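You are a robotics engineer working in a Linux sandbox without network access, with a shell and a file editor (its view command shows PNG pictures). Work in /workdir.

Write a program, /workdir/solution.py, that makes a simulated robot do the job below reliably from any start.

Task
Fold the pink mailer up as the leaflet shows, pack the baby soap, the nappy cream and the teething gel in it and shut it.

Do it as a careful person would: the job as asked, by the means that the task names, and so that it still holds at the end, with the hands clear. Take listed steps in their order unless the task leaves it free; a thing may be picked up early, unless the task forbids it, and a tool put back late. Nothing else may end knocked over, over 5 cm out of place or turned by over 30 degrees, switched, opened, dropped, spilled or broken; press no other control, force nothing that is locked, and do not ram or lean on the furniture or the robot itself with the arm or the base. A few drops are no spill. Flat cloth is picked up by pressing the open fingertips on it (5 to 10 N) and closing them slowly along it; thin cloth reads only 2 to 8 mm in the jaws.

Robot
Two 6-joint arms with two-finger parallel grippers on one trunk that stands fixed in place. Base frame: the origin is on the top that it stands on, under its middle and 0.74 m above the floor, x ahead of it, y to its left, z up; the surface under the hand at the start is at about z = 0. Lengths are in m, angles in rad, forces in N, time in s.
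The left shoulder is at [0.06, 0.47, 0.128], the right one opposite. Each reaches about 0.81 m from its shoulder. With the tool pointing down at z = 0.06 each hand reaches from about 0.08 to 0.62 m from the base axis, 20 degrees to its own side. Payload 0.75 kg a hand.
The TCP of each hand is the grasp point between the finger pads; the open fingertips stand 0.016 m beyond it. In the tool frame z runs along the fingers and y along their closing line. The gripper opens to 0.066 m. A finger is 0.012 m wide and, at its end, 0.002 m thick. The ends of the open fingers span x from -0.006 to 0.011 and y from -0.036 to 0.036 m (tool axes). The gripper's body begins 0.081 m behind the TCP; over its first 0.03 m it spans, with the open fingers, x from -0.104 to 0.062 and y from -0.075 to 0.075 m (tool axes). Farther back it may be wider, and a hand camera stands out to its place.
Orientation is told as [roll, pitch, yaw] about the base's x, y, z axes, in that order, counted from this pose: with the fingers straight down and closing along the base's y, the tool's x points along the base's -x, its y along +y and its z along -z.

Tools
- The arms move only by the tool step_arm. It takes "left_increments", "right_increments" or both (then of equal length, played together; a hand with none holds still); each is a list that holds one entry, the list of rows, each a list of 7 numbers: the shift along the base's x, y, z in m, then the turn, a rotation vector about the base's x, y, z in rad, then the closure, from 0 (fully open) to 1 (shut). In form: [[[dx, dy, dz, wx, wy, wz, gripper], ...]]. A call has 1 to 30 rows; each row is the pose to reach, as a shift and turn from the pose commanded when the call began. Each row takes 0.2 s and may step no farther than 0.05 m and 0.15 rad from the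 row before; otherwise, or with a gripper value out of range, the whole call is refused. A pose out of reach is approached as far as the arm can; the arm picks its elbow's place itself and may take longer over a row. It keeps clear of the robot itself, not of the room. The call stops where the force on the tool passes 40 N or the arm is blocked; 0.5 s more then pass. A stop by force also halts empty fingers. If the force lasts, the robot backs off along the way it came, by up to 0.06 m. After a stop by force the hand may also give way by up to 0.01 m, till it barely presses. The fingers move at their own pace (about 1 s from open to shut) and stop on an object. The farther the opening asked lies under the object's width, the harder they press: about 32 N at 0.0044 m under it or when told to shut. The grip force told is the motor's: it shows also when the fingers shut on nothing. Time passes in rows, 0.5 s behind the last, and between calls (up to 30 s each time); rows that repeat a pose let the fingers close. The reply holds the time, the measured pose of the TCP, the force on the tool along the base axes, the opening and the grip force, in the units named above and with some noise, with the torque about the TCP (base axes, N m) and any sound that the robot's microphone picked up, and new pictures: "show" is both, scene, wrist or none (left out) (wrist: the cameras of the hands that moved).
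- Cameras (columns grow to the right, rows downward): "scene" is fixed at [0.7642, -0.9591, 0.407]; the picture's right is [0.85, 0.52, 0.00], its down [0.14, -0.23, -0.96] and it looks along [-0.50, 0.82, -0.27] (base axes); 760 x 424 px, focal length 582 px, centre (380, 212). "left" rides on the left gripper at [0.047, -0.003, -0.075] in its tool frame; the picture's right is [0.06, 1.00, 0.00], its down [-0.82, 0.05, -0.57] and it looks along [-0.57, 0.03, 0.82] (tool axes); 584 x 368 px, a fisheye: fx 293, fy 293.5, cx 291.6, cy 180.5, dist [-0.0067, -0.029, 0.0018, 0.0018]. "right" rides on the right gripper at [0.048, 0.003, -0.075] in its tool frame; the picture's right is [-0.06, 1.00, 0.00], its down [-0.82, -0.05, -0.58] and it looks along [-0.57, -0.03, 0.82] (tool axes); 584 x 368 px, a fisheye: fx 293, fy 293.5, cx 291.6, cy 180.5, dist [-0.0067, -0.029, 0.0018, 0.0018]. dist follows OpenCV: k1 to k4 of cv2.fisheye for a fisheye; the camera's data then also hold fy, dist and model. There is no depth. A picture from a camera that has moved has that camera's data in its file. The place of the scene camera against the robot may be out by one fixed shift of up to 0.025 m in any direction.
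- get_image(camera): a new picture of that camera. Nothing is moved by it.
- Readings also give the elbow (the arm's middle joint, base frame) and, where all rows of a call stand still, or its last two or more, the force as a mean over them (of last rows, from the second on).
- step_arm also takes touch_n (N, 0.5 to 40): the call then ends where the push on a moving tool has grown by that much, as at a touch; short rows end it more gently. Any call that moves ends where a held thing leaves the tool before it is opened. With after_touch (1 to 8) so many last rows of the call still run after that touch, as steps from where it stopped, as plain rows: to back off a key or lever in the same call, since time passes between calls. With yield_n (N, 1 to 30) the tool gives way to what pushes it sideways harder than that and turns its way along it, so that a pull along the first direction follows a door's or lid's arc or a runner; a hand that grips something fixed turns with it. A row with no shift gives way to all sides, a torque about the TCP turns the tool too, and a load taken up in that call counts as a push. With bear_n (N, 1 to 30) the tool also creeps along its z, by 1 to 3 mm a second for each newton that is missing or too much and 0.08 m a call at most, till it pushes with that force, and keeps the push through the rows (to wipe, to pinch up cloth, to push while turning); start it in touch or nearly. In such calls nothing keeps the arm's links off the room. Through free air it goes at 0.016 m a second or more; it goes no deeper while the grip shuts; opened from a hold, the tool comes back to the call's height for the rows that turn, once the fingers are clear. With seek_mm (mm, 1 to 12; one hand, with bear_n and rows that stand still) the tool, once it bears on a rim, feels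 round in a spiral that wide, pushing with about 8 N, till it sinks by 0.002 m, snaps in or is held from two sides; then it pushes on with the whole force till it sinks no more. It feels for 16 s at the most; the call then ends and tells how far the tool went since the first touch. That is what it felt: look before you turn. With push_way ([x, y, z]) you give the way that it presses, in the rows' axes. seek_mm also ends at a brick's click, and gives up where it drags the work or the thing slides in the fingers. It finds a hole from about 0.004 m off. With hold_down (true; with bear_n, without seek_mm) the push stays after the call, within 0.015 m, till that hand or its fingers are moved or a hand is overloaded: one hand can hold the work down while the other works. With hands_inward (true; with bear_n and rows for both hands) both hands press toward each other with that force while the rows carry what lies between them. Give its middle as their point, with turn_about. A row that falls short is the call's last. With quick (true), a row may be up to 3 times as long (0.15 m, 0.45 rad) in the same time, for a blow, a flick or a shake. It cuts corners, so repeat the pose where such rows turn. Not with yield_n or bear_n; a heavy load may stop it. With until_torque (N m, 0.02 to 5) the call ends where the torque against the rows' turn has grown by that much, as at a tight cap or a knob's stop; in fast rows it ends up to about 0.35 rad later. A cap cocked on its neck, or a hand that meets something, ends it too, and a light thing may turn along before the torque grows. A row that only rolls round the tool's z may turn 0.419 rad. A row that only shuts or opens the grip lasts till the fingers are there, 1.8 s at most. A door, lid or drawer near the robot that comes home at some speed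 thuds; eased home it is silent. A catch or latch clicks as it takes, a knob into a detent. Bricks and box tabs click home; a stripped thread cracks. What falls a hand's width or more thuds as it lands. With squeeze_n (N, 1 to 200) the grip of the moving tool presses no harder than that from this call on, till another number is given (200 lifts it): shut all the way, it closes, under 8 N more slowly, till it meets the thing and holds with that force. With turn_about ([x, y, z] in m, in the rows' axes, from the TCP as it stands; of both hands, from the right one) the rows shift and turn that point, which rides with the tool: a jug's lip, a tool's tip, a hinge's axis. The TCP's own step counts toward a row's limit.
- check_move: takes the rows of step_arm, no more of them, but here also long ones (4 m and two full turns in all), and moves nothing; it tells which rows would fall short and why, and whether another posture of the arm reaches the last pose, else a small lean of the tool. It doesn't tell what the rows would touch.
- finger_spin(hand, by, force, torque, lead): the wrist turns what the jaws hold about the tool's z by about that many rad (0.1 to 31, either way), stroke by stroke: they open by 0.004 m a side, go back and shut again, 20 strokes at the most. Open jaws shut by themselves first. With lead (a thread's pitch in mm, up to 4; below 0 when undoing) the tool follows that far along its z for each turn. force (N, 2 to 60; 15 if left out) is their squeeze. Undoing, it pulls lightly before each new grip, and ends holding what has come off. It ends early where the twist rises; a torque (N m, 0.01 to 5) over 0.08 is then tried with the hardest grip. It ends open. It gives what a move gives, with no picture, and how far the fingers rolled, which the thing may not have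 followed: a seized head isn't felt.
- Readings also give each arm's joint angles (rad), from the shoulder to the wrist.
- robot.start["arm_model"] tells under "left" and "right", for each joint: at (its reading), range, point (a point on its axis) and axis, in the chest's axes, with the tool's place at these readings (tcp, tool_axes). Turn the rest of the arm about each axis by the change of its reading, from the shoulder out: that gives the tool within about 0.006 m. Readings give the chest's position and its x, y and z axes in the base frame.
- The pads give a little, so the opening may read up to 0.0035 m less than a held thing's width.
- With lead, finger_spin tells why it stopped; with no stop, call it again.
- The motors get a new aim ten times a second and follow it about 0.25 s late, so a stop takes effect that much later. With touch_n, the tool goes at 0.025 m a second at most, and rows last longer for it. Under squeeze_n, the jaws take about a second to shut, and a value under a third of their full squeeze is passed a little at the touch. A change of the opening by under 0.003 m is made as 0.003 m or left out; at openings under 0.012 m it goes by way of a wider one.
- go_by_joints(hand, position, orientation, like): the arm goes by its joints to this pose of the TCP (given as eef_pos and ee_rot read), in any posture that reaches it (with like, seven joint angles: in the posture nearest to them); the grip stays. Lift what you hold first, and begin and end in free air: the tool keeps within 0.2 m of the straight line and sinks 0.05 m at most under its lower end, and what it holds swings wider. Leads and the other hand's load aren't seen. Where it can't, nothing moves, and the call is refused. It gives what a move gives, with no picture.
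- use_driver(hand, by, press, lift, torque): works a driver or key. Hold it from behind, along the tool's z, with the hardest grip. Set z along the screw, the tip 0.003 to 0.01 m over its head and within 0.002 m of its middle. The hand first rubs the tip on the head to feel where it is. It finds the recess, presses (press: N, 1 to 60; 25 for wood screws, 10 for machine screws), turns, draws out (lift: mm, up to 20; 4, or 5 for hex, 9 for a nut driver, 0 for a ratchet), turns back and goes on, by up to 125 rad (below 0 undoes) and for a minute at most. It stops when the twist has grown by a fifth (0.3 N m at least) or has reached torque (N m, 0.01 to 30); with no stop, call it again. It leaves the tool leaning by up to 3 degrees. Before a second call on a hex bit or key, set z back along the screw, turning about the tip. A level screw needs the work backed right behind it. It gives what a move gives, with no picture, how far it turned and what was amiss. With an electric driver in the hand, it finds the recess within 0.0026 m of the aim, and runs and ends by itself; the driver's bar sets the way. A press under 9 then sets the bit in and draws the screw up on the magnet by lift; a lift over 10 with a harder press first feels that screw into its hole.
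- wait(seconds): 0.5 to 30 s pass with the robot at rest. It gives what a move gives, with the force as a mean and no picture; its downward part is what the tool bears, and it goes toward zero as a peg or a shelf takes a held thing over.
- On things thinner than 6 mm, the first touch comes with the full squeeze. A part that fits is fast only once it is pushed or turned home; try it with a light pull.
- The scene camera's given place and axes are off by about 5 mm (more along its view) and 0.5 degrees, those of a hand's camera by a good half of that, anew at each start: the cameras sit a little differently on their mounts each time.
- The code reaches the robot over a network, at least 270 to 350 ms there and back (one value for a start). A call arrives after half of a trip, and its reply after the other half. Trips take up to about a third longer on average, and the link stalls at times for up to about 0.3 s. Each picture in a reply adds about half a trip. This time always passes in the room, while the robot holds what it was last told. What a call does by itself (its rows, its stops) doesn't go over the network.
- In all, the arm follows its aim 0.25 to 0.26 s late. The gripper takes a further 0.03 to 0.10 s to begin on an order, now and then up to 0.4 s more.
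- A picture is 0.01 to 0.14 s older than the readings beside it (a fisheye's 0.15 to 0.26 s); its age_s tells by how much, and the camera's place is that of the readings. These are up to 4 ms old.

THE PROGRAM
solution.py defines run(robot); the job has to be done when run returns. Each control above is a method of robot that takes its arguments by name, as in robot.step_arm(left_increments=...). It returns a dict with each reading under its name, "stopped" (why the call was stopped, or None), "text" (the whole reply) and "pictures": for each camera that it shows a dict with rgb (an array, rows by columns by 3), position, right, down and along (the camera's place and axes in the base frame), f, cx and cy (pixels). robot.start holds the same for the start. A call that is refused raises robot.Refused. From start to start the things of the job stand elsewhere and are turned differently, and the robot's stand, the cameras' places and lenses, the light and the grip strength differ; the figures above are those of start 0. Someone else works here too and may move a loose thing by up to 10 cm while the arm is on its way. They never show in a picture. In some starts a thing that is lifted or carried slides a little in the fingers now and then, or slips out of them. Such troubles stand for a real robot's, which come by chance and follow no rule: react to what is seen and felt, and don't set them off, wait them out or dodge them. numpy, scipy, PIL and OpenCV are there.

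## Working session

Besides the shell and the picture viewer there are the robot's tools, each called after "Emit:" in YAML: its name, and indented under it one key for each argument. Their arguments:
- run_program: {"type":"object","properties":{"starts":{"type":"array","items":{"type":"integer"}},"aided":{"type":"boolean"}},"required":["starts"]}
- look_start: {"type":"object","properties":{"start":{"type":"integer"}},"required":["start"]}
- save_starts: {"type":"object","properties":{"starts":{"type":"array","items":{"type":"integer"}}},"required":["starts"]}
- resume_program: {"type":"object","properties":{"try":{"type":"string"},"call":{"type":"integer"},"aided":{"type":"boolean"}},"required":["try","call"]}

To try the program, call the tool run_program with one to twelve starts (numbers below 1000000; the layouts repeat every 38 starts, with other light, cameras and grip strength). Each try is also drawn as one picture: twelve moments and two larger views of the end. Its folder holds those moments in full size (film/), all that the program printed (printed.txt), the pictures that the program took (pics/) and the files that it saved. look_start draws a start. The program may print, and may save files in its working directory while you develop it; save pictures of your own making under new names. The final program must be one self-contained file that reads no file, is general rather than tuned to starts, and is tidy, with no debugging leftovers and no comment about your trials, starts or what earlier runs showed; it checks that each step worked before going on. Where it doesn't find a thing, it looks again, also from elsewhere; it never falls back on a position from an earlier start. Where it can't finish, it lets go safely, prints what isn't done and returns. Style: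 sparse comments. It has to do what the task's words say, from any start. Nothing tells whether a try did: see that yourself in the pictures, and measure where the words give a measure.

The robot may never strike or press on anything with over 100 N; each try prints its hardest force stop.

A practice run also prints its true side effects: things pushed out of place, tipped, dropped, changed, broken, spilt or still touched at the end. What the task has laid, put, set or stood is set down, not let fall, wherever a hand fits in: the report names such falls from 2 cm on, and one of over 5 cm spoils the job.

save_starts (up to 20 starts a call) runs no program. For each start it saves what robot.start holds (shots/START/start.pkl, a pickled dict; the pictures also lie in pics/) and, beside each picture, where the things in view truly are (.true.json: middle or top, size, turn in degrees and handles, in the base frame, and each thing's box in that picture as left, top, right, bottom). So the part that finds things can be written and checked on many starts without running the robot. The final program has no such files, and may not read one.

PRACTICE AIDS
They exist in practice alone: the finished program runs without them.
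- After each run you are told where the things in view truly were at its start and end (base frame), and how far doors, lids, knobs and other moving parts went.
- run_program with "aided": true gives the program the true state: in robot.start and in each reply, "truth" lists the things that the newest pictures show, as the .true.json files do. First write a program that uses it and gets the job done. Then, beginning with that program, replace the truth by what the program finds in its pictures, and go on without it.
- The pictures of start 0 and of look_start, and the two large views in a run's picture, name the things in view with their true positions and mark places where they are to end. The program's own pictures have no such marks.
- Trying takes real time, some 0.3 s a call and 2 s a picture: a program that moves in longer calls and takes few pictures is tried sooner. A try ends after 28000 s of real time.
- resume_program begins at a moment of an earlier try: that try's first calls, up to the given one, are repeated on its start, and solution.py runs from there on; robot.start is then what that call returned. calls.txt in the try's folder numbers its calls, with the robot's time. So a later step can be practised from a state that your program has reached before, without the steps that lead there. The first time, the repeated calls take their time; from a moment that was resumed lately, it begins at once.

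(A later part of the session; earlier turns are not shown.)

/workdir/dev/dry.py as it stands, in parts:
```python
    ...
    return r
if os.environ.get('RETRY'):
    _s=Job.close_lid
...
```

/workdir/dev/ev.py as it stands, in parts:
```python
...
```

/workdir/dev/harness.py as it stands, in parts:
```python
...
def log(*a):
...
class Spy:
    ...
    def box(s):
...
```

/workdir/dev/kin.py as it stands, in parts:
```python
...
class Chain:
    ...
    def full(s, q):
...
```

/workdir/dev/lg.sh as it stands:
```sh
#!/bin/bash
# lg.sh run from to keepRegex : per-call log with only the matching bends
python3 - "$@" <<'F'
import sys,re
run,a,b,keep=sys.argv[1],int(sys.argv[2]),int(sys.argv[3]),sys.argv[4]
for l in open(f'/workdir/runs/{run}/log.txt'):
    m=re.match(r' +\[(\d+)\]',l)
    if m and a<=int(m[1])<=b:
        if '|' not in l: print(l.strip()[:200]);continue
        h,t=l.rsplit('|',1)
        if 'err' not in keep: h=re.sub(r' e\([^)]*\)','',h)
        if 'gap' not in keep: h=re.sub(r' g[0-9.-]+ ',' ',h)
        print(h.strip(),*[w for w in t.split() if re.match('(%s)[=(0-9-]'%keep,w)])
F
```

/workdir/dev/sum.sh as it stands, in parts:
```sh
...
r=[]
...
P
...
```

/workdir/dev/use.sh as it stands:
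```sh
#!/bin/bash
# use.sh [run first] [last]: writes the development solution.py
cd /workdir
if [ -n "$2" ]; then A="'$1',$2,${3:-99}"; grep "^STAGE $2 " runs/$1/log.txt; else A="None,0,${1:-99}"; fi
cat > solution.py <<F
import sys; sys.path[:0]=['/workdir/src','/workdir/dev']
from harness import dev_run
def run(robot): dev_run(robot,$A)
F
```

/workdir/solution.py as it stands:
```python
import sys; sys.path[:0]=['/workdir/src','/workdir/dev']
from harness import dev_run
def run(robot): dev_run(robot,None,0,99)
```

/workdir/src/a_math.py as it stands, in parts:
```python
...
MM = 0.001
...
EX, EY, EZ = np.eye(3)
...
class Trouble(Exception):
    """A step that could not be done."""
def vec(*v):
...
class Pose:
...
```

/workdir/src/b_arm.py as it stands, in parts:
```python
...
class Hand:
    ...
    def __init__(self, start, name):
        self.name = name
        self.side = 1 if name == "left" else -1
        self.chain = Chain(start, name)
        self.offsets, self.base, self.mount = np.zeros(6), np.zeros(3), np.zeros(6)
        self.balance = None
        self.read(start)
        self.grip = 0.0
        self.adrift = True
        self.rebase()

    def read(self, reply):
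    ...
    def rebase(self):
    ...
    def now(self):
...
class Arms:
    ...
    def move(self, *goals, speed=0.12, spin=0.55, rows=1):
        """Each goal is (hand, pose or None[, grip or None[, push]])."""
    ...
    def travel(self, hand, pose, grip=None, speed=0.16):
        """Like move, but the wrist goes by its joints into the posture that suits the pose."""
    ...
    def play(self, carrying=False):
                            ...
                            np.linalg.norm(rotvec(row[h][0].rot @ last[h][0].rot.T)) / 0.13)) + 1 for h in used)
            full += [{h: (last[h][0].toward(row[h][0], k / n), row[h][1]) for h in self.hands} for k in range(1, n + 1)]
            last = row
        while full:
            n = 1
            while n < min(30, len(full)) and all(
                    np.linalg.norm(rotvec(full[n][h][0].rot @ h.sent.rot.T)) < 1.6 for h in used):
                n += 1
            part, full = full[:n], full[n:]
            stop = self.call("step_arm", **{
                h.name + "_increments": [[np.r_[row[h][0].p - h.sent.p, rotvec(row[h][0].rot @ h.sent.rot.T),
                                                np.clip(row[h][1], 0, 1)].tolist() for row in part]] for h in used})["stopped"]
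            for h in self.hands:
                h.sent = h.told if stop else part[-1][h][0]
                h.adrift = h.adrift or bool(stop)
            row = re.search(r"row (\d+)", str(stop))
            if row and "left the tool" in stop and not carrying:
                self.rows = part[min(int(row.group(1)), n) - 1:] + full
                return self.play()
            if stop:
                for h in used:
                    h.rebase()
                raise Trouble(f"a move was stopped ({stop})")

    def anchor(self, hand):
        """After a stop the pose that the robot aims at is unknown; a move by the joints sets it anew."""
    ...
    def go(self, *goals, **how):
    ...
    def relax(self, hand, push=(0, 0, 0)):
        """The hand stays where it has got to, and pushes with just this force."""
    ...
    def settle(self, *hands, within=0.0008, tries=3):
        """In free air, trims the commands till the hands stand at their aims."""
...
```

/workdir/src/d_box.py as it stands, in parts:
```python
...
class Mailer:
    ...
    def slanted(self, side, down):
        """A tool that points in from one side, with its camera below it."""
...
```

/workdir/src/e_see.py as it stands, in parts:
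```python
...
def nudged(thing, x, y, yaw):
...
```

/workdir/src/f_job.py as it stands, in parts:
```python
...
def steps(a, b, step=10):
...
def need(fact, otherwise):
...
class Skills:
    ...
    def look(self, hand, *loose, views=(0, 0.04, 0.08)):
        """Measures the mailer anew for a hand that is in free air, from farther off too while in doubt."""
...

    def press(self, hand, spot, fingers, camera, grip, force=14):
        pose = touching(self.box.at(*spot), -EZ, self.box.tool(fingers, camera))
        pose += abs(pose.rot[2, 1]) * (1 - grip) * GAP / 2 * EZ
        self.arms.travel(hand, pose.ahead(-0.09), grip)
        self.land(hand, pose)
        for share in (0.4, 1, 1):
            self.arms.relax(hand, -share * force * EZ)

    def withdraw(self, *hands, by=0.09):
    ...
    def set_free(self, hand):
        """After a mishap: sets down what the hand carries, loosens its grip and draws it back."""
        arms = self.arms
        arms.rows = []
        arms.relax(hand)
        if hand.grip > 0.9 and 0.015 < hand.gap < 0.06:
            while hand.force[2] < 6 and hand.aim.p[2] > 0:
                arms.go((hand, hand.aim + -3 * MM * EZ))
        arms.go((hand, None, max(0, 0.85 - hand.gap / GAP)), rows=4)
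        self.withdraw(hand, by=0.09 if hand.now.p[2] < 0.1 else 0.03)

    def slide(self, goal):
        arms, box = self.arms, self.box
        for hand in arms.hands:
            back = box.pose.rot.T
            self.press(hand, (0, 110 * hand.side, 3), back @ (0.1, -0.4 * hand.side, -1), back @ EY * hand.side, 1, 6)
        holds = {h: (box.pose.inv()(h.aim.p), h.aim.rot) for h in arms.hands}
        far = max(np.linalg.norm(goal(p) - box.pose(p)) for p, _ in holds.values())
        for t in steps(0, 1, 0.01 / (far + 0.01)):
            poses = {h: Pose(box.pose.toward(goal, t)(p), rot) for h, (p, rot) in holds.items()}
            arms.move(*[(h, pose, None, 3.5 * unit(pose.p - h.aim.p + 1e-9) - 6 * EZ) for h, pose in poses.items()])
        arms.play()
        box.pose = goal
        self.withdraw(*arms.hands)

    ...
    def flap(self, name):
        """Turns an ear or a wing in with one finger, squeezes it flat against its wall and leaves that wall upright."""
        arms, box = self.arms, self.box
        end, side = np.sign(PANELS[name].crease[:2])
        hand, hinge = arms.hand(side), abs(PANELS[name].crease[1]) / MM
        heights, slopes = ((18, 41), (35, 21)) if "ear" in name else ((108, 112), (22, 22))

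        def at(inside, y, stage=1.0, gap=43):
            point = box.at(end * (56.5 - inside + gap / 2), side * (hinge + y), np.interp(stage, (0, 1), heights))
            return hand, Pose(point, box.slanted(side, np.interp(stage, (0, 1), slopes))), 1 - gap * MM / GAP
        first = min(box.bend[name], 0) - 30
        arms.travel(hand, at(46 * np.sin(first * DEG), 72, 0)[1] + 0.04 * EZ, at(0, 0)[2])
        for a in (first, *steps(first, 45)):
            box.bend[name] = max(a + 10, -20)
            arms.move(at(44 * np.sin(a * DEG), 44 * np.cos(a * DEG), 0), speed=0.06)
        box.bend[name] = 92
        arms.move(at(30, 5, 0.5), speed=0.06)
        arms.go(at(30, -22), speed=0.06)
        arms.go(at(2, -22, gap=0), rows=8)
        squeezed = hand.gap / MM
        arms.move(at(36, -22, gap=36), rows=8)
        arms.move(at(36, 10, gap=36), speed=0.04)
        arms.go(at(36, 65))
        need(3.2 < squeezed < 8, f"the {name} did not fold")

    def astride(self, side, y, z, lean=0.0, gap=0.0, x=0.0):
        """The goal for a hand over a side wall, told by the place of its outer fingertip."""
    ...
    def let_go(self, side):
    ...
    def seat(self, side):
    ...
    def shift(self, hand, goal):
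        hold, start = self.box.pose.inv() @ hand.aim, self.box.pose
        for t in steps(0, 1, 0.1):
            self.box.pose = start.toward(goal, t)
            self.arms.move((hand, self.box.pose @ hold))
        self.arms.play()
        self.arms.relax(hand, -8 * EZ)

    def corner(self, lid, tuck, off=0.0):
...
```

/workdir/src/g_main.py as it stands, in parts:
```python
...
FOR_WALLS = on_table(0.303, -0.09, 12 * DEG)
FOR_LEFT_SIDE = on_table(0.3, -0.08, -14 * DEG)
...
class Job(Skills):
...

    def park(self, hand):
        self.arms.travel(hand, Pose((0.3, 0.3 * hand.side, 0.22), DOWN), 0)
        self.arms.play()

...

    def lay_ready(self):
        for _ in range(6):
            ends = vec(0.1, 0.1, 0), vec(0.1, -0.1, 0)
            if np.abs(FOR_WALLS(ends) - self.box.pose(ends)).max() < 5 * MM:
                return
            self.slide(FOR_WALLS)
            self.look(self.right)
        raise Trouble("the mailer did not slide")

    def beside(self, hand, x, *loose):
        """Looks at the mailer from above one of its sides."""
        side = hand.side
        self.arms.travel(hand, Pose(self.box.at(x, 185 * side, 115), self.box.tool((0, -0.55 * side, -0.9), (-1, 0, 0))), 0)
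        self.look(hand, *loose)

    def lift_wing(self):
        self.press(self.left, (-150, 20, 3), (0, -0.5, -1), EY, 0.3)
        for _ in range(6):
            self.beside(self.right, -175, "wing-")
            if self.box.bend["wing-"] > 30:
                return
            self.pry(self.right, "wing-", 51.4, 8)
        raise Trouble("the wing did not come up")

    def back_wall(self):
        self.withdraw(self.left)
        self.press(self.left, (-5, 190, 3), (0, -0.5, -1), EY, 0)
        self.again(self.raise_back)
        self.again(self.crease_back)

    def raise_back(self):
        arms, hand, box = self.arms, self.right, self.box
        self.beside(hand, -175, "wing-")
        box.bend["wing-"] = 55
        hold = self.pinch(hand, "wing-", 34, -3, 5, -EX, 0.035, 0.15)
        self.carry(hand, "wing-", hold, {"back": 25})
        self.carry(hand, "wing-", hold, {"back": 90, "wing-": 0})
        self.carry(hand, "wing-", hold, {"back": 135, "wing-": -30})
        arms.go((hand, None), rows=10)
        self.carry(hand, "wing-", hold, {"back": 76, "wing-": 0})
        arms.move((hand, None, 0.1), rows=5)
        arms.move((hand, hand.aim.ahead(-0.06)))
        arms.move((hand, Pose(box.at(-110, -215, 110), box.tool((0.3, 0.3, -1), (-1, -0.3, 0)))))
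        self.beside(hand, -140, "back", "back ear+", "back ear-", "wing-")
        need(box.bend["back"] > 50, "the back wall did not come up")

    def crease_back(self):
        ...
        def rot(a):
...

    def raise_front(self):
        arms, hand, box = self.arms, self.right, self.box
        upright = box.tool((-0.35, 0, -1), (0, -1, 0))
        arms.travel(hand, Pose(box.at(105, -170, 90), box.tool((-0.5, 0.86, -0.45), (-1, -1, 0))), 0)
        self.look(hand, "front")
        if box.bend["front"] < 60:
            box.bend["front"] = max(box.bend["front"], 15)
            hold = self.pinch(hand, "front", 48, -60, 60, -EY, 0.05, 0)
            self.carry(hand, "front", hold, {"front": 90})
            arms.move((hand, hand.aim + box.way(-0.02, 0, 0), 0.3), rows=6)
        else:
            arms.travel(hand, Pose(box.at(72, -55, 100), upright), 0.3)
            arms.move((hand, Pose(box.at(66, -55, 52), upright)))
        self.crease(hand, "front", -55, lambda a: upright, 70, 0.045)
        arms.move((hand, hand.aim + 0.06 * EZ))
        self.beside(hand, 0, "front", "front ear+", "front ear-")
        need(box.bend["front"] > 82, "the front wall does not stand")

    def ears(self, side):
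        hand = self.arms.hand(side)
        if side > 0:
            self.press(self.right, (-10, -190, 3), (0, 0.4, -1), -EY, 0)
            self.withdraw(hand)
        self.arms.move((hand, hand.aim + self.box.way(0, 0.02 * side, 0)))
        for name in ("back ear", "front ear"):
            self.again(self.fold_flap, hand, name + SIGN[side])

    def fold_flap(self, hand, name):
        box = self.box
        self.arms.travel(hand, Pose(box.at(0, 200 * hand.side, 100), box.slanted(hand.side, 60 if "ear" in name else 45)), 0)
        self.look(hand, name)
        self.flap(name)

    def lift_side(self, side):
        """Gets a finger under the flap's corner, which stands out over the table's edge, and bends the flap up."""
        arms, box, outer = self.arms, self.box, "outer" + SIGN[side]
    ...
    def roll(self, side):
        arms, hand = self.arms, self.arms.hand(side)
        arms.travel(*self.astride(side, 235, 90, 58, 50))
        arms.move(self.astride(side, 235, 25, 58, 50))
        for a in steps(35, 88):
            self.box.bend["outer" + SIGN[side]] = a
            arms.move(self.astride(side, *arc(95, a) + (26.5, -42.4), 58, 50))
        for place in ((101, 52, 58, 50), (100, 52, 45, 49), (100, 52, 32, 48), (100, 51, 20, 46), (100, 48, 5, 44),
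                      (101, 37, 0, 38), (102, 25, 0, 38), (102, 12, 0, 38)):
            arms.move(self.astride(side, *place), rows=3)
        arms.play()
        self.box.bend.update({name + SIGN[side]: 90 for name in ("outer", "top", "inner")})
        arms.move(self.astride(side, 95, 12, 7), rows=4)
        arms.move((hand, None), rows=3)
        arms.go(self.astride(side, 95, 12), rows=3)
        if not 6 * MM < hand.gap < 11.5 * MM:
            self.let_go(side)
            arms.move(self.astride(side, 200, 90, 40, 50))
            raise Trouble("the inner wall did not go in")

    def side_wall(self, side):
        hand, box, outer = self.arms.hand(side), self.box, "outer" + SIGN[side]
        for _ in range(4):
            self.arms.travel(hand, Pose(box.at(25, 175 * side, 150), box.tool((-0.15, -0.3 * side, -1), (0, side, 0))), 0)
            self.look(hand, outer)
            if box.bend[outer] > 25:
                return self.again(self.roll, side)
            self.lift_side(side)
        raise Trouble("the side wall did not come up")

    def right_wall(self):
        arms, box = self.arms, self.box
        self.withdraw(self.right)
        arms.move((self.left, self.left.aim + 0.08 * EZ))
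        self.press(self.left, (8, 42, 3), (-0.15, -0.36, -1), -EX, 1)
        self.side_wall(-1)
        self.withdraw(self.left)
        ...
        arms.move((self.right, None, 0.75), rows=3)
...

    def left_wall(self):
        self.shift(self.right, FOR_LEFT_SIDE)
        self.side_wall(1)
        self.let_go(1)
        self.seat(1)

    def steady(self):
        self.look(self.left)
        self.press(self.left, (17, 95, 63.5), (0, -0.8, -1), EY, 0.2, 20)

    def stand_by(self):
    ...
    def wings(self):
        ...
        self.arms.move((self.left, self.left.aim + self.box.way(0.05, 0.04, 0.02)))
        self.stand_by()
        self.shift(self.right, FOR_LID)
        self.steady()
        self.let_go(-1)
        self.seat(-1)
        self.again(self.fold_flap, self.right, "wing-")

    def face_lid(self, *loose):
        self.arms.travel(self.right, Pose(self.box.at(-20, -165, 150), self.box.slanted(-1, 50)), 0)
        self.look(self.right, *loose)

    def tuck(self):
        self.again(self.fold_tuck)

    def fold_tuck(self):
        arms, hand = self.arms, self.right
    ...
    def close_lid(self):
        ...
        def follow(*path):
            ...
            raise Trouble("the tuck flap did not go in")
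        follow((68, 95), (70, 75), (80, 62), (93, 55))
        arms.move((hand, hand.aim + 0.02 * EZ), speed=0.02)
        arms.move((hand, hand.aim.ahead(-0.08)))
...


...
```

```bash
cd /workdir && python3 - <<'F'
p='src/f_job.py';s=open(p).read()
s=s.replace('def press(self, hand, spot, fingers, camera, grip, force=14):','def press(self, hand, spot, fingers, camera, grip, force=25):')
s=s.replace('for share in (0.4, 1, 1):','for share in (0.3, 0.7, 1, 1):')
s=s.replace('(0, 110 * hand.side, 3), back @ (0.1, -0.4','(12, 112 * hand.side, 3), back @ (0.05, -0.4')
s=s.replace('''        arms.rows = []
        arms.relax(hand)
''','''        arms.rows, hand.stopped = [], False
        arms.relax(hand)
''')
open(p,'w').write(s)
p='src/b_arm.py';s=open(p).read()
s=s.replace('''        self.adrift = True
        self.rebase()''','''        self.adrift, self.stopped = True, False
        self.rebase()''').replace('''                for h in used:
                    h.rebase()
''','''                for h in used:
                    h.stopped = True
                for h in self.hands:
                    h.rebase()
''')
open(p,'w').write(s)
p='src/g_main.py';s=open(p).read()
a=s.index('SLOTS = ');b=s.index('    def park(')
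s=s[:a]+'''# Ways to hold the mailer down: the spot, the fingers' way, the camera's side, the closure.
ON_FLOOR = (-22, 55, 3), (0.2, -0.55, -1), EX, 1
ON_LID = (-150, 20, 3), (0, -0.5, -1), EY, 0.3
ON_LEFT_FLAP = (-5, 190, 3), (0, -0.5, -1), EY, 0
ON_RIGHT_FLAP = (-15, -190, 3), (0, 0.4, -1), -EY, 0.1
INSIDE = (8, 44, 3), (-0.15, -0.36, -1), -EX, 1
ON_LEFT_WALL = (17, 95, 63.5), (0, -0.8, -1), EY, 0.2, 22
SLOTS = {"teething gel": -53, "nappy cream": 53, "baby soap": 0}


class Job(Skills):
    def stages(self):
        left, right = self.left, self.right
        return (("find the mailer", self.survey),
                ("lay the mailer ready", self.lay_ready),
                ("raise the front wall", lambda: self.again(self.held, left, ON_FLOOR, self.raise_front)),
                ("lift a wing of the lid", lambda: self.again(self.held, left, ON_LID, self.lift_wing)),
                ("raise the back wall", lambda: self.again(self.held, left, ON_LEFT_FLAP, self.raise_back)),
                ("turn in the right ears", lambda: self.again(self.held, left, ON_LEFT_FLAP, self.ears, right)),
                ("turn in the left ears", lambda: self.again(self.held, right, ON_RIGHT_FLAP, self.ears, left)),
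                ("lock the right wall", lambda: self.again(self.held, left, INSIDE, self.side_wall, -1)),
                ("lock the left wall", self.left_wall),
                ("fold the wings", self.wings),
                ("fold the tuck flap", lambda: self.again(self.fold_tuck)),
                ("pack the goods", self.pack),
                ("shut the lid", self.shut))

    def again(self, step, *args, tries=3):
        for left in reversed(range(tries)):
            try:
                return step(*args)
            except Trouble:
                self.arms.play()
                if not left:
                    raise
                for hand in self.arms.hands:
                    if hand.stopped:
                        self.set_free(hand)

    def held(self, hand, how, step, *args):
        """Does a step while this hand holds the mailer down at its place."""
        if self.astray() > 14 * MM:
            self.lay_ready()
        self.press(hand, *how)
        try:
            step(*args)
        finally:
            self.withdraw(hand)
            self.aside(hand)

    def aside(self, hand):
        self.arms.move((hand, Pose(self.box.at(15, 215 * hand.side, 110), hand.aim.rot)))

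'''+s[b:]
a=s.index('    def lay_ready(');b=s.index('    def beside(')
s=s[:a]+'''    def astray(self):
        ends = vec(0.1, 0.1, 0), vec(0.1, -0.1, 0), vec(-0.15, 0, 0)
        return np.abs(FOR_WALLS(ends) - self.box.pose(ends)).max()

    def lay_ready(self):
        for _ in range(6):
            if self.box.bend["back"] > 20:
                self.aside(self.right)
            self.slide(FOR_WALLS)
            self.look(self.right)
            if self.astray() < 5 * MM:
                return
        need(self.astray() < 14 * MM, "the mailer did not slide")

'''+s[b:]
s=s.replace('''        self.press(self.left, (-150, 20, 3), (0, -0.5, -1), EY, 0.3)
''','')
a=s.index('    def back_wall(');b=s.index('    def raise_back(')
s=s[:a]+'''    def raise_back(self):
        if self.box.bend["back"] < 50:
            self.swing_lid()
        self.crease_back()

'''+s[b:].replace('def raise_back(','def swing_lid(',1)
a=s.index('    def raise_front(');b=s.index('    def ears(');c=s.index('    def lift_wing(')
s=s[:c]+s[a:b]+s[c:a]+s[b:]
a=s.index('    def ears(');b=s.index('    def fold_flap(')
s=s[:a]+'''    def ears(self, hand):
        self.aside(hand)
        for name in ("back ear", "front ear"):
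            self.fold_flap(hand, name + SIGN[hand.side])

'''+s[b:]
s=s.replace('''        self.look(hand, name)
        self.flap(name)
''','''        self.look(hand, name)
        if name not in self.folded:
            self.flap(name)
            self.folded.add(name)
''') if 0 else s
s=s.replace('''        box = self.box
        self.arms.travel(hand, Pose(box.at(0, 200 * hand.side, 100), box.slanted(hand.side, 60 if "ear" in name else 45)), 0)
        self.look(hand, name)
        self.flap(name)
''','''        box = self.box
        if box.bend[name] < 75:
            self.arms.travel(hand, Pose(box.at(0, 200 * hand.side, 100), box.slanted(hand.side, 60 if "ear" in name else 45)), 0)
            self.look(hand, name)
            self.flap(name)
''')
a=s.index('    def right_wall(');b=s.index('        self.shift(self.right, FOR_LEFT_SIDE)')
s=s[:a]+'''    def left_wall(self):
        arms = self.arms
        arms.move((self.right, None, 0.75), rows=3)
        arms.move(self.astride(-1, 103.3, 35, 0, 16.5), speed=0.06)
        arms.settle(self.right)
        arms.go((self.right, None, 1), rows=4)
'''+s[b:]
s=s.replace('        self.side_wall(1)\n','        self.again(self.side_wall, 1)\n').replace('return self.again(self.roll, side)','return self.roll(side)')
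s=s.replace('self.press(self.left, (17, 95, 63.5), (0, -0.8, -1), EY, 0.2, 20)','self.press(self.left, *ON_LEFT_WALL)')
s=s.replace('''    def tuck(self):
        self.again(self.fold_tuck)

''','')
s=s.replace('''            arms.move(self.astride(side, 200, 90, 40, 50))
''','''            arms.move(self.astride(side, 200, 110, 30, 50))
            self.box.bend.update({name + SIGN[side]: 45 for name in ("outer", "top", "inner")})
''')
open(p,'w').write(s)
p='src/f_job.py';s=open(p).read()
s=s.replace('''        need(3.2 < squeezed < 8, f"the {name} did not fold")
''','''        if not 3.2 < squeezed < 8:
            box.bend[name] = 20
            raise Trouble(f"the {name} did not fold")
''')
open(p,'w').write(s)
F
python3 dev/dry.py 0 8 | cut -c1-1500 | grep -v '^LOOK' | tr ';' '\n' | grep -v 'flap:\|roll:\|shift:\|pry:\|still r finger/.*-=' | tr '\n' ';'
```

```text
STAGE 0 find the mailer call 0 clicks 0;CAL (0.0,0.0,0.0) (96,94,97,93,95,96,97,98,98,96,96,94,96,96) (0,-1,0) (0,1,0);STAGE 1 lay the mailer ready call 38 clicks 0;STAGE 2 raise the front wall call 54 clicks 0;STAGE 3 lift a wing of the lid call 90 clicks 0;STAGE 4 raise the back wall call 130 clicks 0;    pinch:144 r wrist=166; pinch:145 r wrist=162; pinch:147 r wrist=162;STAGE 5 turn in the right ears call 174 clicks 0;STAGE 6 turn in the left ears call 194 clicks 0;STAGE 7 lock the right wall call 215 clicks 0;    side_wall still l finger/front ear+=1;    lift_side still l finger/front ear+=2; side_wall still l finger/front ear+=2;    roll still l finger/front ear+=2;STAGE 8 lock the left wall call 235 clicks 0;    left_wall:238 r finger/top-=0; left_wall:241 r finger/top-=0; seat still r finger/outer-;STAGE 9 fold the wings call 258 clicks 0;;
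```

```bash
cd /workdir && python3 - <<'F'
p='src/g_main.py';s=open(p).read()
s=s.replace('INSIDE = (8, 44, 3)','INSIDE = (8, 42, 3)')
s=s.replace('''        hand, box, outer = self.arms.hand(side), self.box, "outer" + SIGN[side]
''','''        hand, box = self.arms.hand(side), self.box
        outer, top, inner = (name + SIGN[side] for name in ("outer", "top", "inner"))
''').replace('self.look(hand, outer)','self.look(hand, outer, *[name for name in (top, inner) if box.bend[name] > 10])')
open(p,'w').write(s)
p='dev/dry.py';s=open(p).read()
s=s.replace("if os.environ.get('RETRY'):","""if os.environ.get('OFF'):
    _h=Job.held
    def hh(s,*a): s.box.pose=nudged(s.box,-0.02,0.01,-0.1).pose;_h(s,*a)
    Job.held=hh
if os.environ.get('RETRY'):""")
open(p,'w').write(s)
F
OFF=1 python3 dev/dry.py 2 7 | cut -c1-1500 | grep -v '^LOOK' | tr ';' '\n' | grep -v 'flap:\|roll:\|shift:\|pry:\|still r finger/.*-=\|front ear+=\|pinch' | tr '\n' ';'; bash dev/use.sh
```

```text
STAGE 2 raise the front wall call 54 clicks 0;STAGE 3 lift a wing of the lid call 104 clicks 0;STAGE 4 raise the back wall call 158 clicks 0;STAGE 5 turn in the right ears call 216 clicks 0;    press:73 l rail/wing+=0; press:75 l rail/wing+=0; press still l rail/wing+=0; press:73 r rail/wing-=0; press:75 r rail/wing-=0; slide:103 l rail/wing+=0; slide still r rail/wing-=0; slide:103 r rail/wing-=0; slide still l rail/wing+=0; withdraw:78 l rail/wing+=2; withdraw still r rail/wing-=0; withdraw:78 r rail/wing-=0; withdraw still l rail/wing+=2; withdraw:79 l rail/wing+=5; withdraw:79 r rail/wing-=0;STAGE 6 turn in the left ears call 249 clicks 0;    press:73 l rail/wing+=0; press:75 l rail/wing+=0; press still l rail/wing+=0; press:73 r rail/wing-=0; press:75 r rail/wing-=0; slide:103 l rail/wing+=0; slide still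 r rail/wing-=0; slide:103 r rail/wing-=0; slide still l rail/wing+=0; withdraw:78 l rail/wing+=3; withdraw still r rail/wing-=0; withdraw:78 r rail/wing-=0; withdraw still l rail/wing+=3; withdraw:79 l rail/wing+=5; withdraw:79 r rail/wing-=0;STAGE 7 lock the right wall call 284 clicks 0;    press:73 l rail/wing+=0; press:75 l rail/wing+=0; press still l rail/wing+=0; press:73 r rail/wing-=0; press:75 r rail/wing-=0; slide:103 l rail/wing+=0; slide still r rail/wing-=0; slide:103 r rail/wing-=0; slide still l rail/wing+=0; withdraw:78 l rail/wing+=3; withdraw still r rail/wing-=0; withdraw:78 r rail/wing-=0; withdraw still l rail/wing+=3; withdraw:79 l rail/wing+=4; withdraw:79 r rail/wing-=0;STAGE 8 lock the left wall call 319 clicks 0;;
```

Emit:
run_program:
  starts: [7,20]
  aided: true

```text
start 7: the program ran to its end; ended at 1146 s after 665 calls; force stops 0; side effects: none; picture: runs/055_start7/film.png
truly, at the start (base frame, m): pink mailer middle [0.184, -0.09, 0.002], turned 111.0 degrees; baby soap middle [0.203, 0.294, 0.014], turned 115.0 degrees; pink mailer inside top [0.18, -0.091, 0.003], turned 111.0 degrees; nappy cream middle [0.128, 0.26, 0.014], turned 115.0 degrees; teething gel middle [0.056, 0.227, 0.013], turned 115.0 degrees; pink mailer left inner wall middle [0.253, -0.273, 0.002], turned to 0.0 degrees (shut 90.0, open 0.0); pink mailer left wall top middle [0.242, -0.242, 0.002], turned to 0.0 degrees (shut 90.0, open 0.0); gift tray middle [0.128, 0.26, 0.006], turned 115.0 degrees; pink mailer left outer wall middle [0.23, -0.21, 0.002], turned to -0.0 degrees (shut 90.0, open 0.0); pink mailer left front ear middle [0.307, -0.171, 0.002], turned to -0.0 degrees (shut 90.0, open 0.0); pink mailer left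 back ear middle [0.146, -0.232, 0.002], turned to 0.0 degrees (shut 90.0, open 0.0); pink mailer right front ear middle [0.221, 0.053, 0.002], turned to -0.0 degrees (shut 90.0, open 0.0); pink mailer right inner wall middle [0.114, 0.094, 0.002], turned to 0.0 degrees (shut 90.0, open 0.0); pink mailer left lid wing middle [0.061, -0.253, 0.002], turned to 0.0 degrees (shut 90.0, open 0.0)
truly, at the end (base frame, m): pink mailer middle [0.218, 0.023, 0.002], turned 91.0 degrees; pink mailer inside top [0.214, 0.023, 0.003], turned 91.0 degrees; pink mailer right wall top middle [0.217, 0.118, 0.063], turned to 81.5 degrees (shut 90.0, open 0.0); pink mailer right outer wall middle [0.217, 0.121, 0.032], turned to 89.6 degrees (shut 90.0, open 0.0); pink mailer right inner wall middle [0.218, 0.114, 0.034], turned to 97.8 degrees (shut 90.0, open 0.0); gift tray middle [0.128, 0.26, 0.006], turned 115.0 degrees; pink mailer left wall top middle [0.219, -0.072, 0.063], turned to 84.2 degrees (shut 90.0, open 0.0); pink mailer left outer wall middle [0.219, -0.076, 0.032], turned to 89.6 degrees (shut 90.0, open 0.0); pink mailer left inner wall middle [0.219, -0.069, 0.033], turned to 95.1 degrees (shut 90.0, open 0.0); pink mailer left lid wing middle [0.219, -0.063, 0.039], turned to 94.0 degrees (shut 90.0, open 0.0); pink mailer lid middle [0.218, 0.023, 0.061], turned to 90.2 degrees (shut 90.0, open 0.0); pink mailer tuck flap middle [0.272, 0.023, 0.033], turned to 89.4 degrees (shut 90.0, open 0.0); pink mailer front wall middle [0.275, 0.023, 0.032], turned to 89.2 degrees (shut 90.0, open 0.0); pink mailer back wall middle [0.162, 0.022, 0.032], turned to 91.1 degrees (shut 90.0, open 0.0)
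truly, parts that move: pink mailer left inner wall turns from 90 (shut) to 0 (open) degrees: 0 at the start, 0 to 101.7 on the way, 95.1 at the end; pink mailer left wall top turns from 90 (shut) to 0 (open) degrees: 0 at the start, -0.7 to 98.8 on the way, 84.2 at the end; pink mailer left outer wall turns from 90 (shut) to 0 (open) degrees: -0 at the start, -0.4 to 90.4 on the way, 89.6 at the end; pink mailer left front ear turns from 90 (shut) to 0 (open) degrees: -0 at the start, -69.6 to 172 on the way, 89.5 at the end; pink mailer left back ear turns from 90 (shut) to 0 (open) degrees: 0 at the start, -40 to 172 on the way, 89.5 at the end; pink mailer right front ear turns from 90 (shut) to 0 (open) degrees: -0 at the start, -69.6 to 172 on the way, 89.5 at the end; pink mailer right inner wall turns from 90 (shut) to 0 (open) degrees: 0 at the start, 0 to 101.2 on the way, 97.8 at the end; pink mailer left lid wing turns from 90 (shut) to 0 (open) degrees: 0 at the start, -29.6 to 172 on the way, 94 at the end

start 20: the program ran to its end; ended at 1162 s after 674 calls; force stops 0; side effects: none; picture: runs/055_start20/film.png
truly, at the start (base frame, m): pink mailer middle [0.191, -0.054, 0.002], turned 65.0 degrees; baby soap middle [0.204, 0.25, 0.014], turned 93.0 degrees; pink mailer inside top [0.187, -0.052, 0.003], turned 65.0 degrees; nappy cream middle [0.122, 0.246, 0.014], turned 93.0 degrees; teething gel middle [0.042, 0.241, 0.013], turned 93.0 degrees; pink mailer left front ear middle [0.217, -0.199, 0.002], turned to -0.0 degrees (shut 90.0, open 0.0); gift tray middle [0.122, 0.246, 0.006], turned 93.0 degrees; pink mailer left inner wall middle [0.106, -0.231, 0.002], turned to 0.0 degrees (shut 90.0, open 0.0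); pink mailer left wall top middle [0.121, -0.201, 0.002], turned to 0.0 degrees (shut 90.0, open 0.0); pink mailer right inner wall middle [0.275, 0.123, 0.002], turned to 0.0 degrees (shut 90.0, open 0.0); pink mailer left outer wall middle [0.135, -0.171, 0.002], turned to -0.0 degrees (shut 90.0, open 0.0); pink mailer front wall middle [0.269, -0.092, 0.002], turned to 0.0 degrees (shut 90.0, open 0.0)
truly, at the end (base frame, m): pink mailer middle [0.251, 0.037, 0.002], turned 92.0 degrees; pink mailer inside top [0.247, 0.036, 0.003], turned 92.0 degrees; pink mailer right wall top middle [0.248, 0.132, 0.062], turned to 94.6 degrees (shut 90.0, open 0.0); pink mailer right outer wall middle [0.248, 0.135, 0.032], turned to 89.6 degrees (shut 90.0, open 0.0); pink mailer right lid wing middle [0.248, 0.121, 0.039], turned to 96.2 degrees (shut 90.0, open 0.0); pink mailer right inner wall middle [0.248, 0.128, 0.032], turned to 84.7 degrees (shut 90.0, open 0.0); pink mailer left wall top middle [0.255, -0.059, 0.063], turned to 81.5 degrees (shut 90.0, open 0.0); gift tray middle [0.122, 0.246, 0.006], turned 93.0 degrees; pink mailer left outer wall middle [0.255, -0.062, 0.032], turned to 89.6 degrees (shut 90.0, open 0.0); pink mailer lid middle [0.251, 0.037, 0.061], turned to 90.5 degrees (shut 90.0, open 0.0); pink mailer left inner wall middle [0.254, -0.055, 0.034], turned to 97.8 degrees (shut 90.0, open 0.0); pink mailer left lid wing middle [0.254, -0.05, 0.039], turned to 92.3 degrees (shut 90.0, open 0.0); pink mailer tuck flap middle [0.305, 0.038, 0.032], turned to 89.1 degrees (shut 90.0, open 0.0); pink mailer front wall middle [0.308, 0.039, 0.032], turned to 89.3 degrees (shut 90.0, open 0.0); pink mailer back wall middle [0.195, 0.035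, 0.032], turned to 91.1 degrees (shut 90.0, open 0.0)
truly, parts that move: pink mailer left front ear turns from 90 (shut) to 0 (open) degrees: -0 at the start, -68.5 to 172 on the way, 89.5 at the end; pink mailer left inner wall turns from 90 (shut) to 0 (open) degrees: 0 at the start, 0 to 102 on the way, 97.8 at the end; pink mailer left wall top turns from 90 (shut) to 0 (open) degrees: 0 at the start, -0.5 to 98.7 on the way, 81.5 at the end; pink mailer right inner wall turns from 90 (shut) to 0 (open) degrees: 0 at the start, 0 to 100.8 on the way, 84.7 at the end; pink mailer left outer wall turns from 90 (shut) to 0 (open) degrees: -0 at the start, -1.4 to 90.4 on the way, 89.6 at the end; pink mailer front wall turns from 90 (shut) to 0 (open) degrees: 0 at the start, 0 to 158.5 on the way, 89.3 at the end; pink mailer right wall top turns from 90 (shut) to 0 (open) degrees: 0 at the start, -0.7 to 99 on the way, 94.6 at the end; pink mailer right outer wall turns from 90 (shut) to 0 (open) degrees: -0 at the start, -1.5 to 90.4 on the way, 89.6 at the end
```

```bash
cd /workdir && cat > dev/mv.py <<'F'
"""mv.py RUNPREFIX [mm]: where the box moved or a moving hand felt much force"""
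import sys,re,glob,numpy as np
lim=float(sys.argv[2]) if len(sys.argv)>2 else 3
for d in sorted(glob.glob('/workdir/runs/%s*'%sys.argv[1])):
    last=None;out=[];st=0
    for l in open(d+'/log.txt'):
        if l.startswith('STAGE'): st=l.split()[1]
        m=re.match(r' \[(\d+)\] (\S+) .*box\(([^)]*)\) y(\S+)',l)
        if not m: continue
        v=np.r_[eval(m[3]),float(m[4])]
        if last is not None and not m[2].startswith(('slide','shift')):
            e=v-last
            if np.abs(e*(1,1,1,1.7)).max()>lim: out.append('s%s[%s]%s(%d,%d,%d,%.0f)'%(st,m[1],m[2],*e))
        last=v
    print(d[14:],' '.join(out))
F
bash dev/sum.sh 055; python3 dev/mv.py 055; python3 dev/ev.py 055_start7 055_start20; grep -h 'heard' runs/055_start*/log.txt | tr '\n' ' '
```

```text
055_start20 clicks 4 0@0 1@38 2@142 3@186 4@257 5@311 6@345 7@375 8@407 9@439 <flap:208 the wing+ did not fold> {[451] stopped in row 7 (left hand): the held thing} 10@504 11@520 12@632 <DONE>
055_start7 clicks 4 0@0 1@38 2@149 3@192 4@265 5@316 6@349 7@382 8@413 9@447 {[504] stopped in row 7 (right hand): the held thin} 10@506 11@524 12@627 <DONE>
055_start20 s5[334]flap:200(0,0,6,0) s5[335]flap:201(0,0,-5,0) s5[341]flap:200(0,0,8,-0) s5[343]flap:205(-1,0,-6,-0) s6[364]flap:200(0,0,6,0) s6[366]flap:205(0,0,-4,0) s6[371]flap:200(0,0,6,0) s7[397]lift_side:198(-6,1,0,-4) s9[444]flap:200(22,-12,1,-10) s9[445]flap:201(-12,7,-1,7) s9[446]flap:205(-4,2,0,1) s9[452]flap:201(4,-1,1,-2) s9[453]flap:205(-4,2,-3,1)
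055_start7 s5[339]flap:200(0,0,6,0) s5[340]flap:201(0,0,-6,0) s5[345]flap:200(-1,1,6,0) s5[347]flap:205(0,0,-4,0) s6[371]flap:200(1,0,6,-0) s6[373]flap:205(0,0,-4,-0) s6[378]flap:200(0,0,6,-0) s6[379]flap:201(0,0,-6,0) s10[519]fold_tuck:276(-30,0,1,0)
055_start7 n 34 share 0.83 med (-1.2,0.1,0.5) rms (0.75,0.84,0.14) [172 0.84 1.3 (2.4,1.5,-0.3) 0] [190 0.73 0.8 (0.2,1.1,0.1) 19] [281 0.85 0.8 (-0.7,-0.3,0.1) 10] [524 0.83 0.8 (-0.9,-0.5,0.1) 48] [610 0.62 0.8 (0.4,-0.7,0.0) 0]
055_start20 n 38 share 0.82 med (-0.1,-0.4,-0.2) rms (0.58,1.84,0.32) [162 0.83 1.2 (1.5,1.3,0.1) 0] [182 0.64 0.8 (0.8,0.8,0.2) 21] [274 0.87 0.8 (-0.6,-0.6,0.1) 8] [458 0.65 0.9 (-0.7,-6.5,-0.7) 0] [460 0.69 0.7 (-1.2,-6.4,-1.0) 0] [520 0.84 0.8 (-0.5,0.8,-0.1) 45] [656 0.65 0.8 (-0.5,3.5,0.1) 2] [658 0.74 0.7 (-0.5,2.8,0.0) 2]
   [412] heard: click, click    [433] heard: click, click    [425] heard: click, click    [441] heard: click, click 
```

```bash
cd /workdir && bash dev/lg.sh 055_start20 439 454 'box|y|w\+|lid|B|gap' | cut -c1-130; bash dev/lg.sh 055_start20 332 336 'box|y|be-|B|gap' | cut -c1-130; bash dev/lg.sh 055_start7 510 522 'box|y|lid|tuck|gap|err' | cut -c1-130;  bash dev/lg.sh 055_start7 465 505 'box|y|t\+|t-' | grep 'press\|land:6[45]\|seat' | cut -c1-130; grep -h 'LOOK\[19[0-9]\] raise_front\|LOOK\[18[0-9]\] raise_front\|crease_back.*B=' runs/055_start*/log.txt | grep LOOK | cut -c1-170
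```

```text
[439] seat:228 l@(15,183,117) F(4,-2,-1) g0.0 box(306,-84,2) y-14.0 B=89
[441] look:36 l@(-7,200,100) F(4,-1,0) g66.0 box(306,-84,2) y-14.0 B=89
[444] flap:200 l@(-76,66,113) F(-9,9,4) g42.0 box(328,-96,3) y-24.0 B=91 lid=7 w+=15
[445] flap:201 l@(-69,62,111) F(3,-1,-1) g0.0 box(316,-89,2) y-17.2 B=91 w+=15
[446] flap:205 l@(-55,148,112) F(2,-1,-2) g42.7 box(312,-87,2) y-16.0 B=91 w+=15
[447] look:36 l@(-14,197,100) F(1,0,-2) g66.0 box(312,-87,2) y-16.0 B=91 w+=15
[450] flap:200 l@(-41,67,111) F(-3,3,1) g42.7 box(310,-86,4) y-14.8 B=91 w+=121
[451] stopped in row 7 (left hand): the held thing left the tool; the commanded pose is now the measured one
[452] flap:201 l@(-56,63,115) F(2,1,-4) g4.6 | r@(-3,-95,33) F(0,-2,0) g8.9 box(314,-87,5) y-16.4 B=91 w+=172
[452] flap:201 l@(-56,63,115) F(2,1,-4) g4.6 box(314,-87,5) y-16.4 B=91 w+=172
[453] flap:205 l@(-37,148,122) F(3,-2,-1) g43.2 box(310,-85,2) y-15.4 B=91 lid=3 w+=96
[454] shift:235 l@(49,169,140) F(2,-1,0) g65.8 | r@(-2,-95,40) F(0,-3,-1) g8.6 box(253,33,10) y1.8 B=91 w+=96
[334] flap:200 r@(-45,-74,42) F(-1,-1,0) g42.2 box(307,-85,8) y11.8 B=81 be-=119
[335] flap:201 r@(-55,-72,42) F(1,2,0) g4.8 box(307,-85,3) y11.8 B=91 be-=172
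[336] flap:205 r@(-44,-157,43) F(1,1,-3) g43.0 box(307,-85,2) y12.0 B=91 be-=93
[513] pinch:146 r@(-58,-69,200) e(0,-1,0) F(-1,-1,0) g47.9 box(250,22,2) y-0.4
[514] pinch:146 r@(-57,-68,200) e(1,0,-1) F(1,0,-2) g47.9 box(250,22,2) y-0.4
[515] pinch:146 r@(-58,-69,202) e(1,0,2) F(-1,0,1) g47.9 box(250,22,2) y-0.4
[516] pinch:146 r@(-60,-69,202) e(-1,0,2) F(1,0,1) g47.9 box(250,22,2) y-0.4
[517] pinch:147 r@(-60,-69,202) e(-2,-1,1) F(-1,-1,2) g1.7 box(250,22,2) y-0.4
[519] fold_tuck:276 r@(-11,-69,170) e(0,-1,1) F(2,2,1) g2.0 box(220,22,3) y-0.1 lid=6 tuck=88
[522] look:36 r@(7,-166,150) e(-1,0,0) F(-2,-1,0) g64.9 box(219,23,2) y0.6
[475] land:65 l@(13,95,64) F(0,1,2) box(249,22,2) y-0.6 t+=81 t-=81
[476] press:75 l@(13,95,64) F(0,0,4) box(249,22,2) y-0.6 t+=81 t-=81
[477] press:75 l@(13,95,64) F(0,0,14) box(249,22,2) y-0.6 t+=81 t-=81
[478] press:75 l@(12,97,63) F(2,0,18) box(249,22,2) y-0.6 t+=81 t-=81
[479] press:75 l@(12,97,63) F(1,-1,20) box(249,22,2) y-0.6 t+=81 t-=81
[492] land:65 r@(-2,-94,64) F(0,0,3) box(249,22,2) y-0.6 t+=81 t-=81
[493] seat:226 r@(-1,-94,64) F(1,1,9) box(249,22,2) y-0.6 t+=81 t-=81
[494] seat:226 r@(-2,-94,64) F(1,2,16) box(249,22,2) y-0.6 t+=81 t-=81
[495] seat:226 r@(-1,-94,64) F(0,3,22) box(249,22,2) y-0.6 t+=81 t-=81
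[496] seat:226 r@(-1,-94,64) F(2,4,24) box(249,22,2) y-0.6 t+=81 t-=84
[497] seat:228 r@(18,-183,118) F(2,3,0) box(249,22,2) y-0.6 t+=81 t-=84
LOOK[182] raise_front r 0.64 0.8 (302,-91) y10.8 F=88 fe+=-16 fe-=-12 err(0.6,0.4,0.0) fe+=-16/-34 fe-=-12/-34
LOOK[184] raise_front r 0.83 0.6 (302,-91) y10.9 F=90 fe+=-31 fe-=-35 err(0.7,0.4,0.1) fe+=-31/-34
LOOK[309] crease_back r 0.89 0.8 (303,-87) y11.8 B=91 be+=-23 be-=-24 err(-0.7,-0.9,-0.3) 
LOOK[190] raise_front r 0.73 0.8 (300,-92) y11.4 F=89 fe+=-17 fe-=-14 err(-1.0,1.2,0.6) fe+=-17/-34 fe-=-14/-34
LOOK[314] crease_back r 0.85 0.8 (300,-87) y11.9 B=89 be+=-17 be-=-17 err(-1.8,0.8,0.6) fe+=-17/-33
```

```bash
cd /workdir && bash dev/lg.sh 055_start7 502 507 'box|y|w-|gap|err' | cut -c1-150; bash dev/lg.sh 055_start7 524 527 'box|y|err' | cut -c1-150; sed -n '504,507p' runs/055_start7/calls.txt | cut -c1-200; grep -n '^ \[519\]' runs/055_start7/log.txt | cut -c1-260
```

```text
[503] flap:200 r@(-48,-67,110) e(2,-2,-2) F(0,-5,0) g42.2 box(249,22,5) y-0.7 w-=124
[504] stopped in row 7 (right hand): the held thing left the tool; the commanded pose is now the measured one
[505] flap:201 l@(12,101,60) e(0,4,-3) F(1,0,14) g52.7 | r@(-57,-66,111) e(1,-1,-1) F(1,2,-4) g4.4 box(250,22,4) y-0.3 w-=172
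[505] flap:201 r@(-57,-66,111) e(1,-1,-1) F(1,2,-4) g4.4 box(250,22,4) y-0.3 w-=172
[506] flap:205 r@(-44,-148,118) e(1,3,6) F(2,2,-2) g43.2 box(250,22,2) y-0.3 w-=96
[507] look:36 r@(-20,-162,157) e(3,3,7) F(0,0,-3) g66.0 box(250,22,2) y-0.2 w-=96
[525] withdraw:81 l@(43,156,131) e(3,-3,6) F(0,0,-2) box(219,23,2) y0.6
504 848.5 s step_arm
505 849.7 s step_arm
506 853.5 s step_arm
507 858.8 s step_arm
449: [519] fold_tuck:276 r@(-11,-69,170) e(0,-1,1) F(2,2,1) g2.0 | box(220,22,3) y-0.1 t1 B=91 be+=90 F=90 fe+=90 i+=98 lid=6 o+=90 o-=89 t+=81 t-=84 tuck=88 w+=93 w-=96
```

```bash
cd /workdir && python3 - <<'F'
def sub(p,*pairs):
    s=open(p).read()
    for a,b in pairs:
        assert a in s,(p,a)
        s=s.replace(a,b)
    open(p,'w').write(s)
sub('src/b_arm.py',
('''            part, full = full[:n], full[n:]
''','''            part, full = full[:n], full[n:]
            before = {h: h.told for h in self.hands}
'''),
('''                h.sent = h.told if stop else part[-1][h][0]
''','''                h.sent = part[-1][h][0] if not stop else h.told if h in used else before[h]
'''),
('''                self.rows = part[min(int(row.group(1)), n) - 1:] + full
''','''                for h in used:
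                    self.anchor(h)
                self.rows = part[min(int(row.group(1)), n) - 1:] + full
'''))
sub('src/f_job.py',
('''        for share in (0.3, 0.7, 1, 1):
            self.arms.relax(hand, -share * force * EZ)
''','''        spot = hand.now.p
        for share in (0.3, 0.7, 1, 1):
            self.arms.relax(hand, -share * force * EZ + 1000 * (spot - hand.now.p) * (1, 1, 0))
'''),
('''            self.press(hand, (12, 112 * hand.side, 3), back''','''            self.press(hand, (12, out * hand.side, 3), back'''),
('''        for hand in arms.hands:
            back = box.pose.rot.T
''','''        back, out = box.pose.rot.T, 112 if box.bend["back"] < 20 else 150
        for hand in arms.hands:
'''),
('''        heights, slopes = ((18, 41), (35, 21)) if "ear" in name else ((108, 112), (22, 22))

        def at(inside, y, stage=1.0, gap=43):''','''        heights, slopes, wide, last = ((18, 41), (35, 21), 43, 45) if "ear" in name else ((108, 112), (22, 22), 60, 85)

        def at(inside, y, stage=1.0, gap=wide):'''),
('steps(first, 45)','steps(first, last)'),
('''        arms.move(at(30, 5, 0.5), speed=0.06)
        arms.go(at(30, -22), speed=0.06)
        arms.go(at(2, -22, gap=0), rows=8)
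''','''        arms.move(at(0.7 * wide, 5, 0.5), speed=0.06)
        arms.move(at(30, -22), speed=0.06)
        arms.go(at(22, -22, gap=40), rows=3)
        arms.go((hand, None, 1), rows=8)
'''),
('''        self.arms.relax(hand, -8 * EZ)
''','''        for force in (6, 6, 10, 14):
            self.arms.relax(hand, -force * EZ)
'''),
('top=153','top=152'))
sub('src/g_main.py',
('(17, 95, 63.5)','(17, 91.5, 63.5)'),
('''        follow((68, 95), (70, 75), (80, 62), (93, 55))
''','''        follow((68, 95), (70, 75), (75, 66))
        self.withdraw(self.left)
        follow((80, 62), (93, 55))
'''),
('''        self.stand_by()
        self.steady()
        self.again(self.close_lid, tries=4)
        self.withdraw(self.left)
''','''        self.again(self.steadied, self.close_lid, tries=4)
'''),
('''    def steady(self):
        self.look(self.left)
        self.press(self.left, *ON_LEFT_WALL)
''','''    def steadied(self, step, *args):
        """Does a step while the left hand bears on the left wall."""
        self.stand_by()
        self.look(self.left)
        self.press(self.left, *ON_LEFT_WALL)
        try:
            step(*args)
        finally:
            if self.left.now.p[2] < 0.09:
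                self.withdraw(self.left)
'''),
('''        self.steady()
        self.let_go(-1)
        self.seat(-1)
        self.again(self.fold_flap, self.right, "wing-")
''','''        self.let_go(-1)
        self.arms.move(self.astride(-1, 150, 100, 12, 33, 20))
        self.again(self.steadied, self.right_wing)

    def right_wing(self):
        self.seat(-1)
        self.fold_flap(self.right, "wing-")
'''),
('lambda: self.again(self.fold_tuck)','lambda: self.again(self.steadied, self.fold_tuck)'))
F
grep -n "def left_wall" -A48 src/g_main.py
```

```text
237:    def left_wall(self):
238-        arms = self.arms
239-        arms.move((self.right, None, 0.75), rows=3)
240-        arms.move(self.astride(-1, 103.3, 35, 0, 16.5), speed=0.06)
241-        arms.settle(self.right)
242-        arms.go((self.right, None, 1), rows=4)
243-        self.shift(self.right, FOR_LEFT_SIDE)
244-        self.again(self.side_wall, 1)
245-        self.let_go(1)
246-        self.seat(1)
247-
248-    def steadied(self, step, *args):
249-        """Does a step while the left hand bears on the left wall."""
250-        self.stand_by()
251-        self.look(self.left)
252-        self.press(self.left, *ON_LEFT_WALL)
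253-        try:
254-            step(*args)
255-        finally:
256-            if self.left.now.p[2] < 0.09:
257-                self.withdraw(self.left)
258-
259-    def stand_by(self):
260-        self.arms.travel(self.left, FOR_LID @ Pose((0.04, 0.18, 0.13), tool((0, -0.5, -1), EY)), 0)
261-
262-    def wings(self):
263-        self.again(self.fold_flap, self.left, "wing+")
264-        self.arms.move((self.left, self.left.aim + self.box.way(0.05, 0.04, 0.02)))
265-        self.stand_by()
266-        self.shift(self.right, FOR_LID)
267-        self.let_go(-1)
268-        self.arms.move(self.astride(-1, 150, 100, 12, 33, 20))
269-        self.again(self.steadied, self.right_wing)
270-
271-    def right_wing(self):
272-        self.seat(-1)
273-        self.fold_flap(self.right, "wing-")
274-
275-    def face_lid(self, *loose):
276-        self.arms.travel(self.right, Pose(self.box.at(-20, -165, 150), self.box.slanted(-1, 50)), 0)
277-        self.look(self.right, *loose)
278-
279-    def fold_tuck(self):
280-        arms, hand = self.arms, self.right
281-        self.face_lid("tuck")
282-        hold = self.pinch(hand, "tuck", 28, -68, 100, EZ, 0.05, 0.3)
283-        if self.box.bend["lid"] > 15:
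284-            self.carry(hand, "tuck", hold, {"tuck": 60, "lid": -18})
285-        self.carry(hand, "tuck", hold, {"tuck": 102, "lid": -4})
```

```bash
cd /workdir && python3 dev/dry.py 0 12 | cut -c1-1500 | grep -v '^LOOK\|^FIND' | tr ';' '\n' | grep -v 'roll:\|shift:\|pry:\|still r finger/.*-=\|front ear+=\|pinch\|flap:.*ear' | tr '\n' ';'; bash dev/use.sh
```

```text
STAGE 0 find the mailer call 0 clicks 0;CAL (0.0,0.0,0.0) (96,94,97,93,95,96,97,98,98,96,96,94,96,96) (0,-1,0) (0,1,0);STAGE 1 lay the mailer ready call 38 clicks 0;STAGE 2 raise the front wall call 54 clicks 0;STAGE 3 lift a wing of the lid call 90 clicks 0;STAGE 4 raise the back wall call 130 clicks 0;STAGE 5 turn in the right ears call 174 clicks 0;STAGE 6 turn in the left ears call 195 clicks 0;STAGE 7 lock the right wall call 216 clicks 0;STAGE 8 lock the left wall call 236 clicks 0;    left_wall:239 r finger/top-=0; left_wall:242 r finger/top-=0; seat still r finger/outer-;STAGE 9 fold the wings call 262 clicks 0; flap:201 l finger/wing+=0; flap:202 l finger/wing+=0; flap:203 l finger/wing+=0; flap:205 l finger/wing+=0; sh;    flap:201 r finger/wing-=0; flap:202 r finger/wing-=0; flap:203 r finger/wing-=0; flap:205 r finger/wing-=0;STAGE 10 fold the tuck flap call 299 clicks 0;STAGE 11 pack the goods call 322 clicks 0;STAGE 12 shut the lid call 386 clicks 0;    follow:407 r finger/tuck=1; follow still l finger/wing+=1; follow still l finger/lid=4; withdraw still r finger/lid=3; withdraw still r finger/tuck=2;DONE;;
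```

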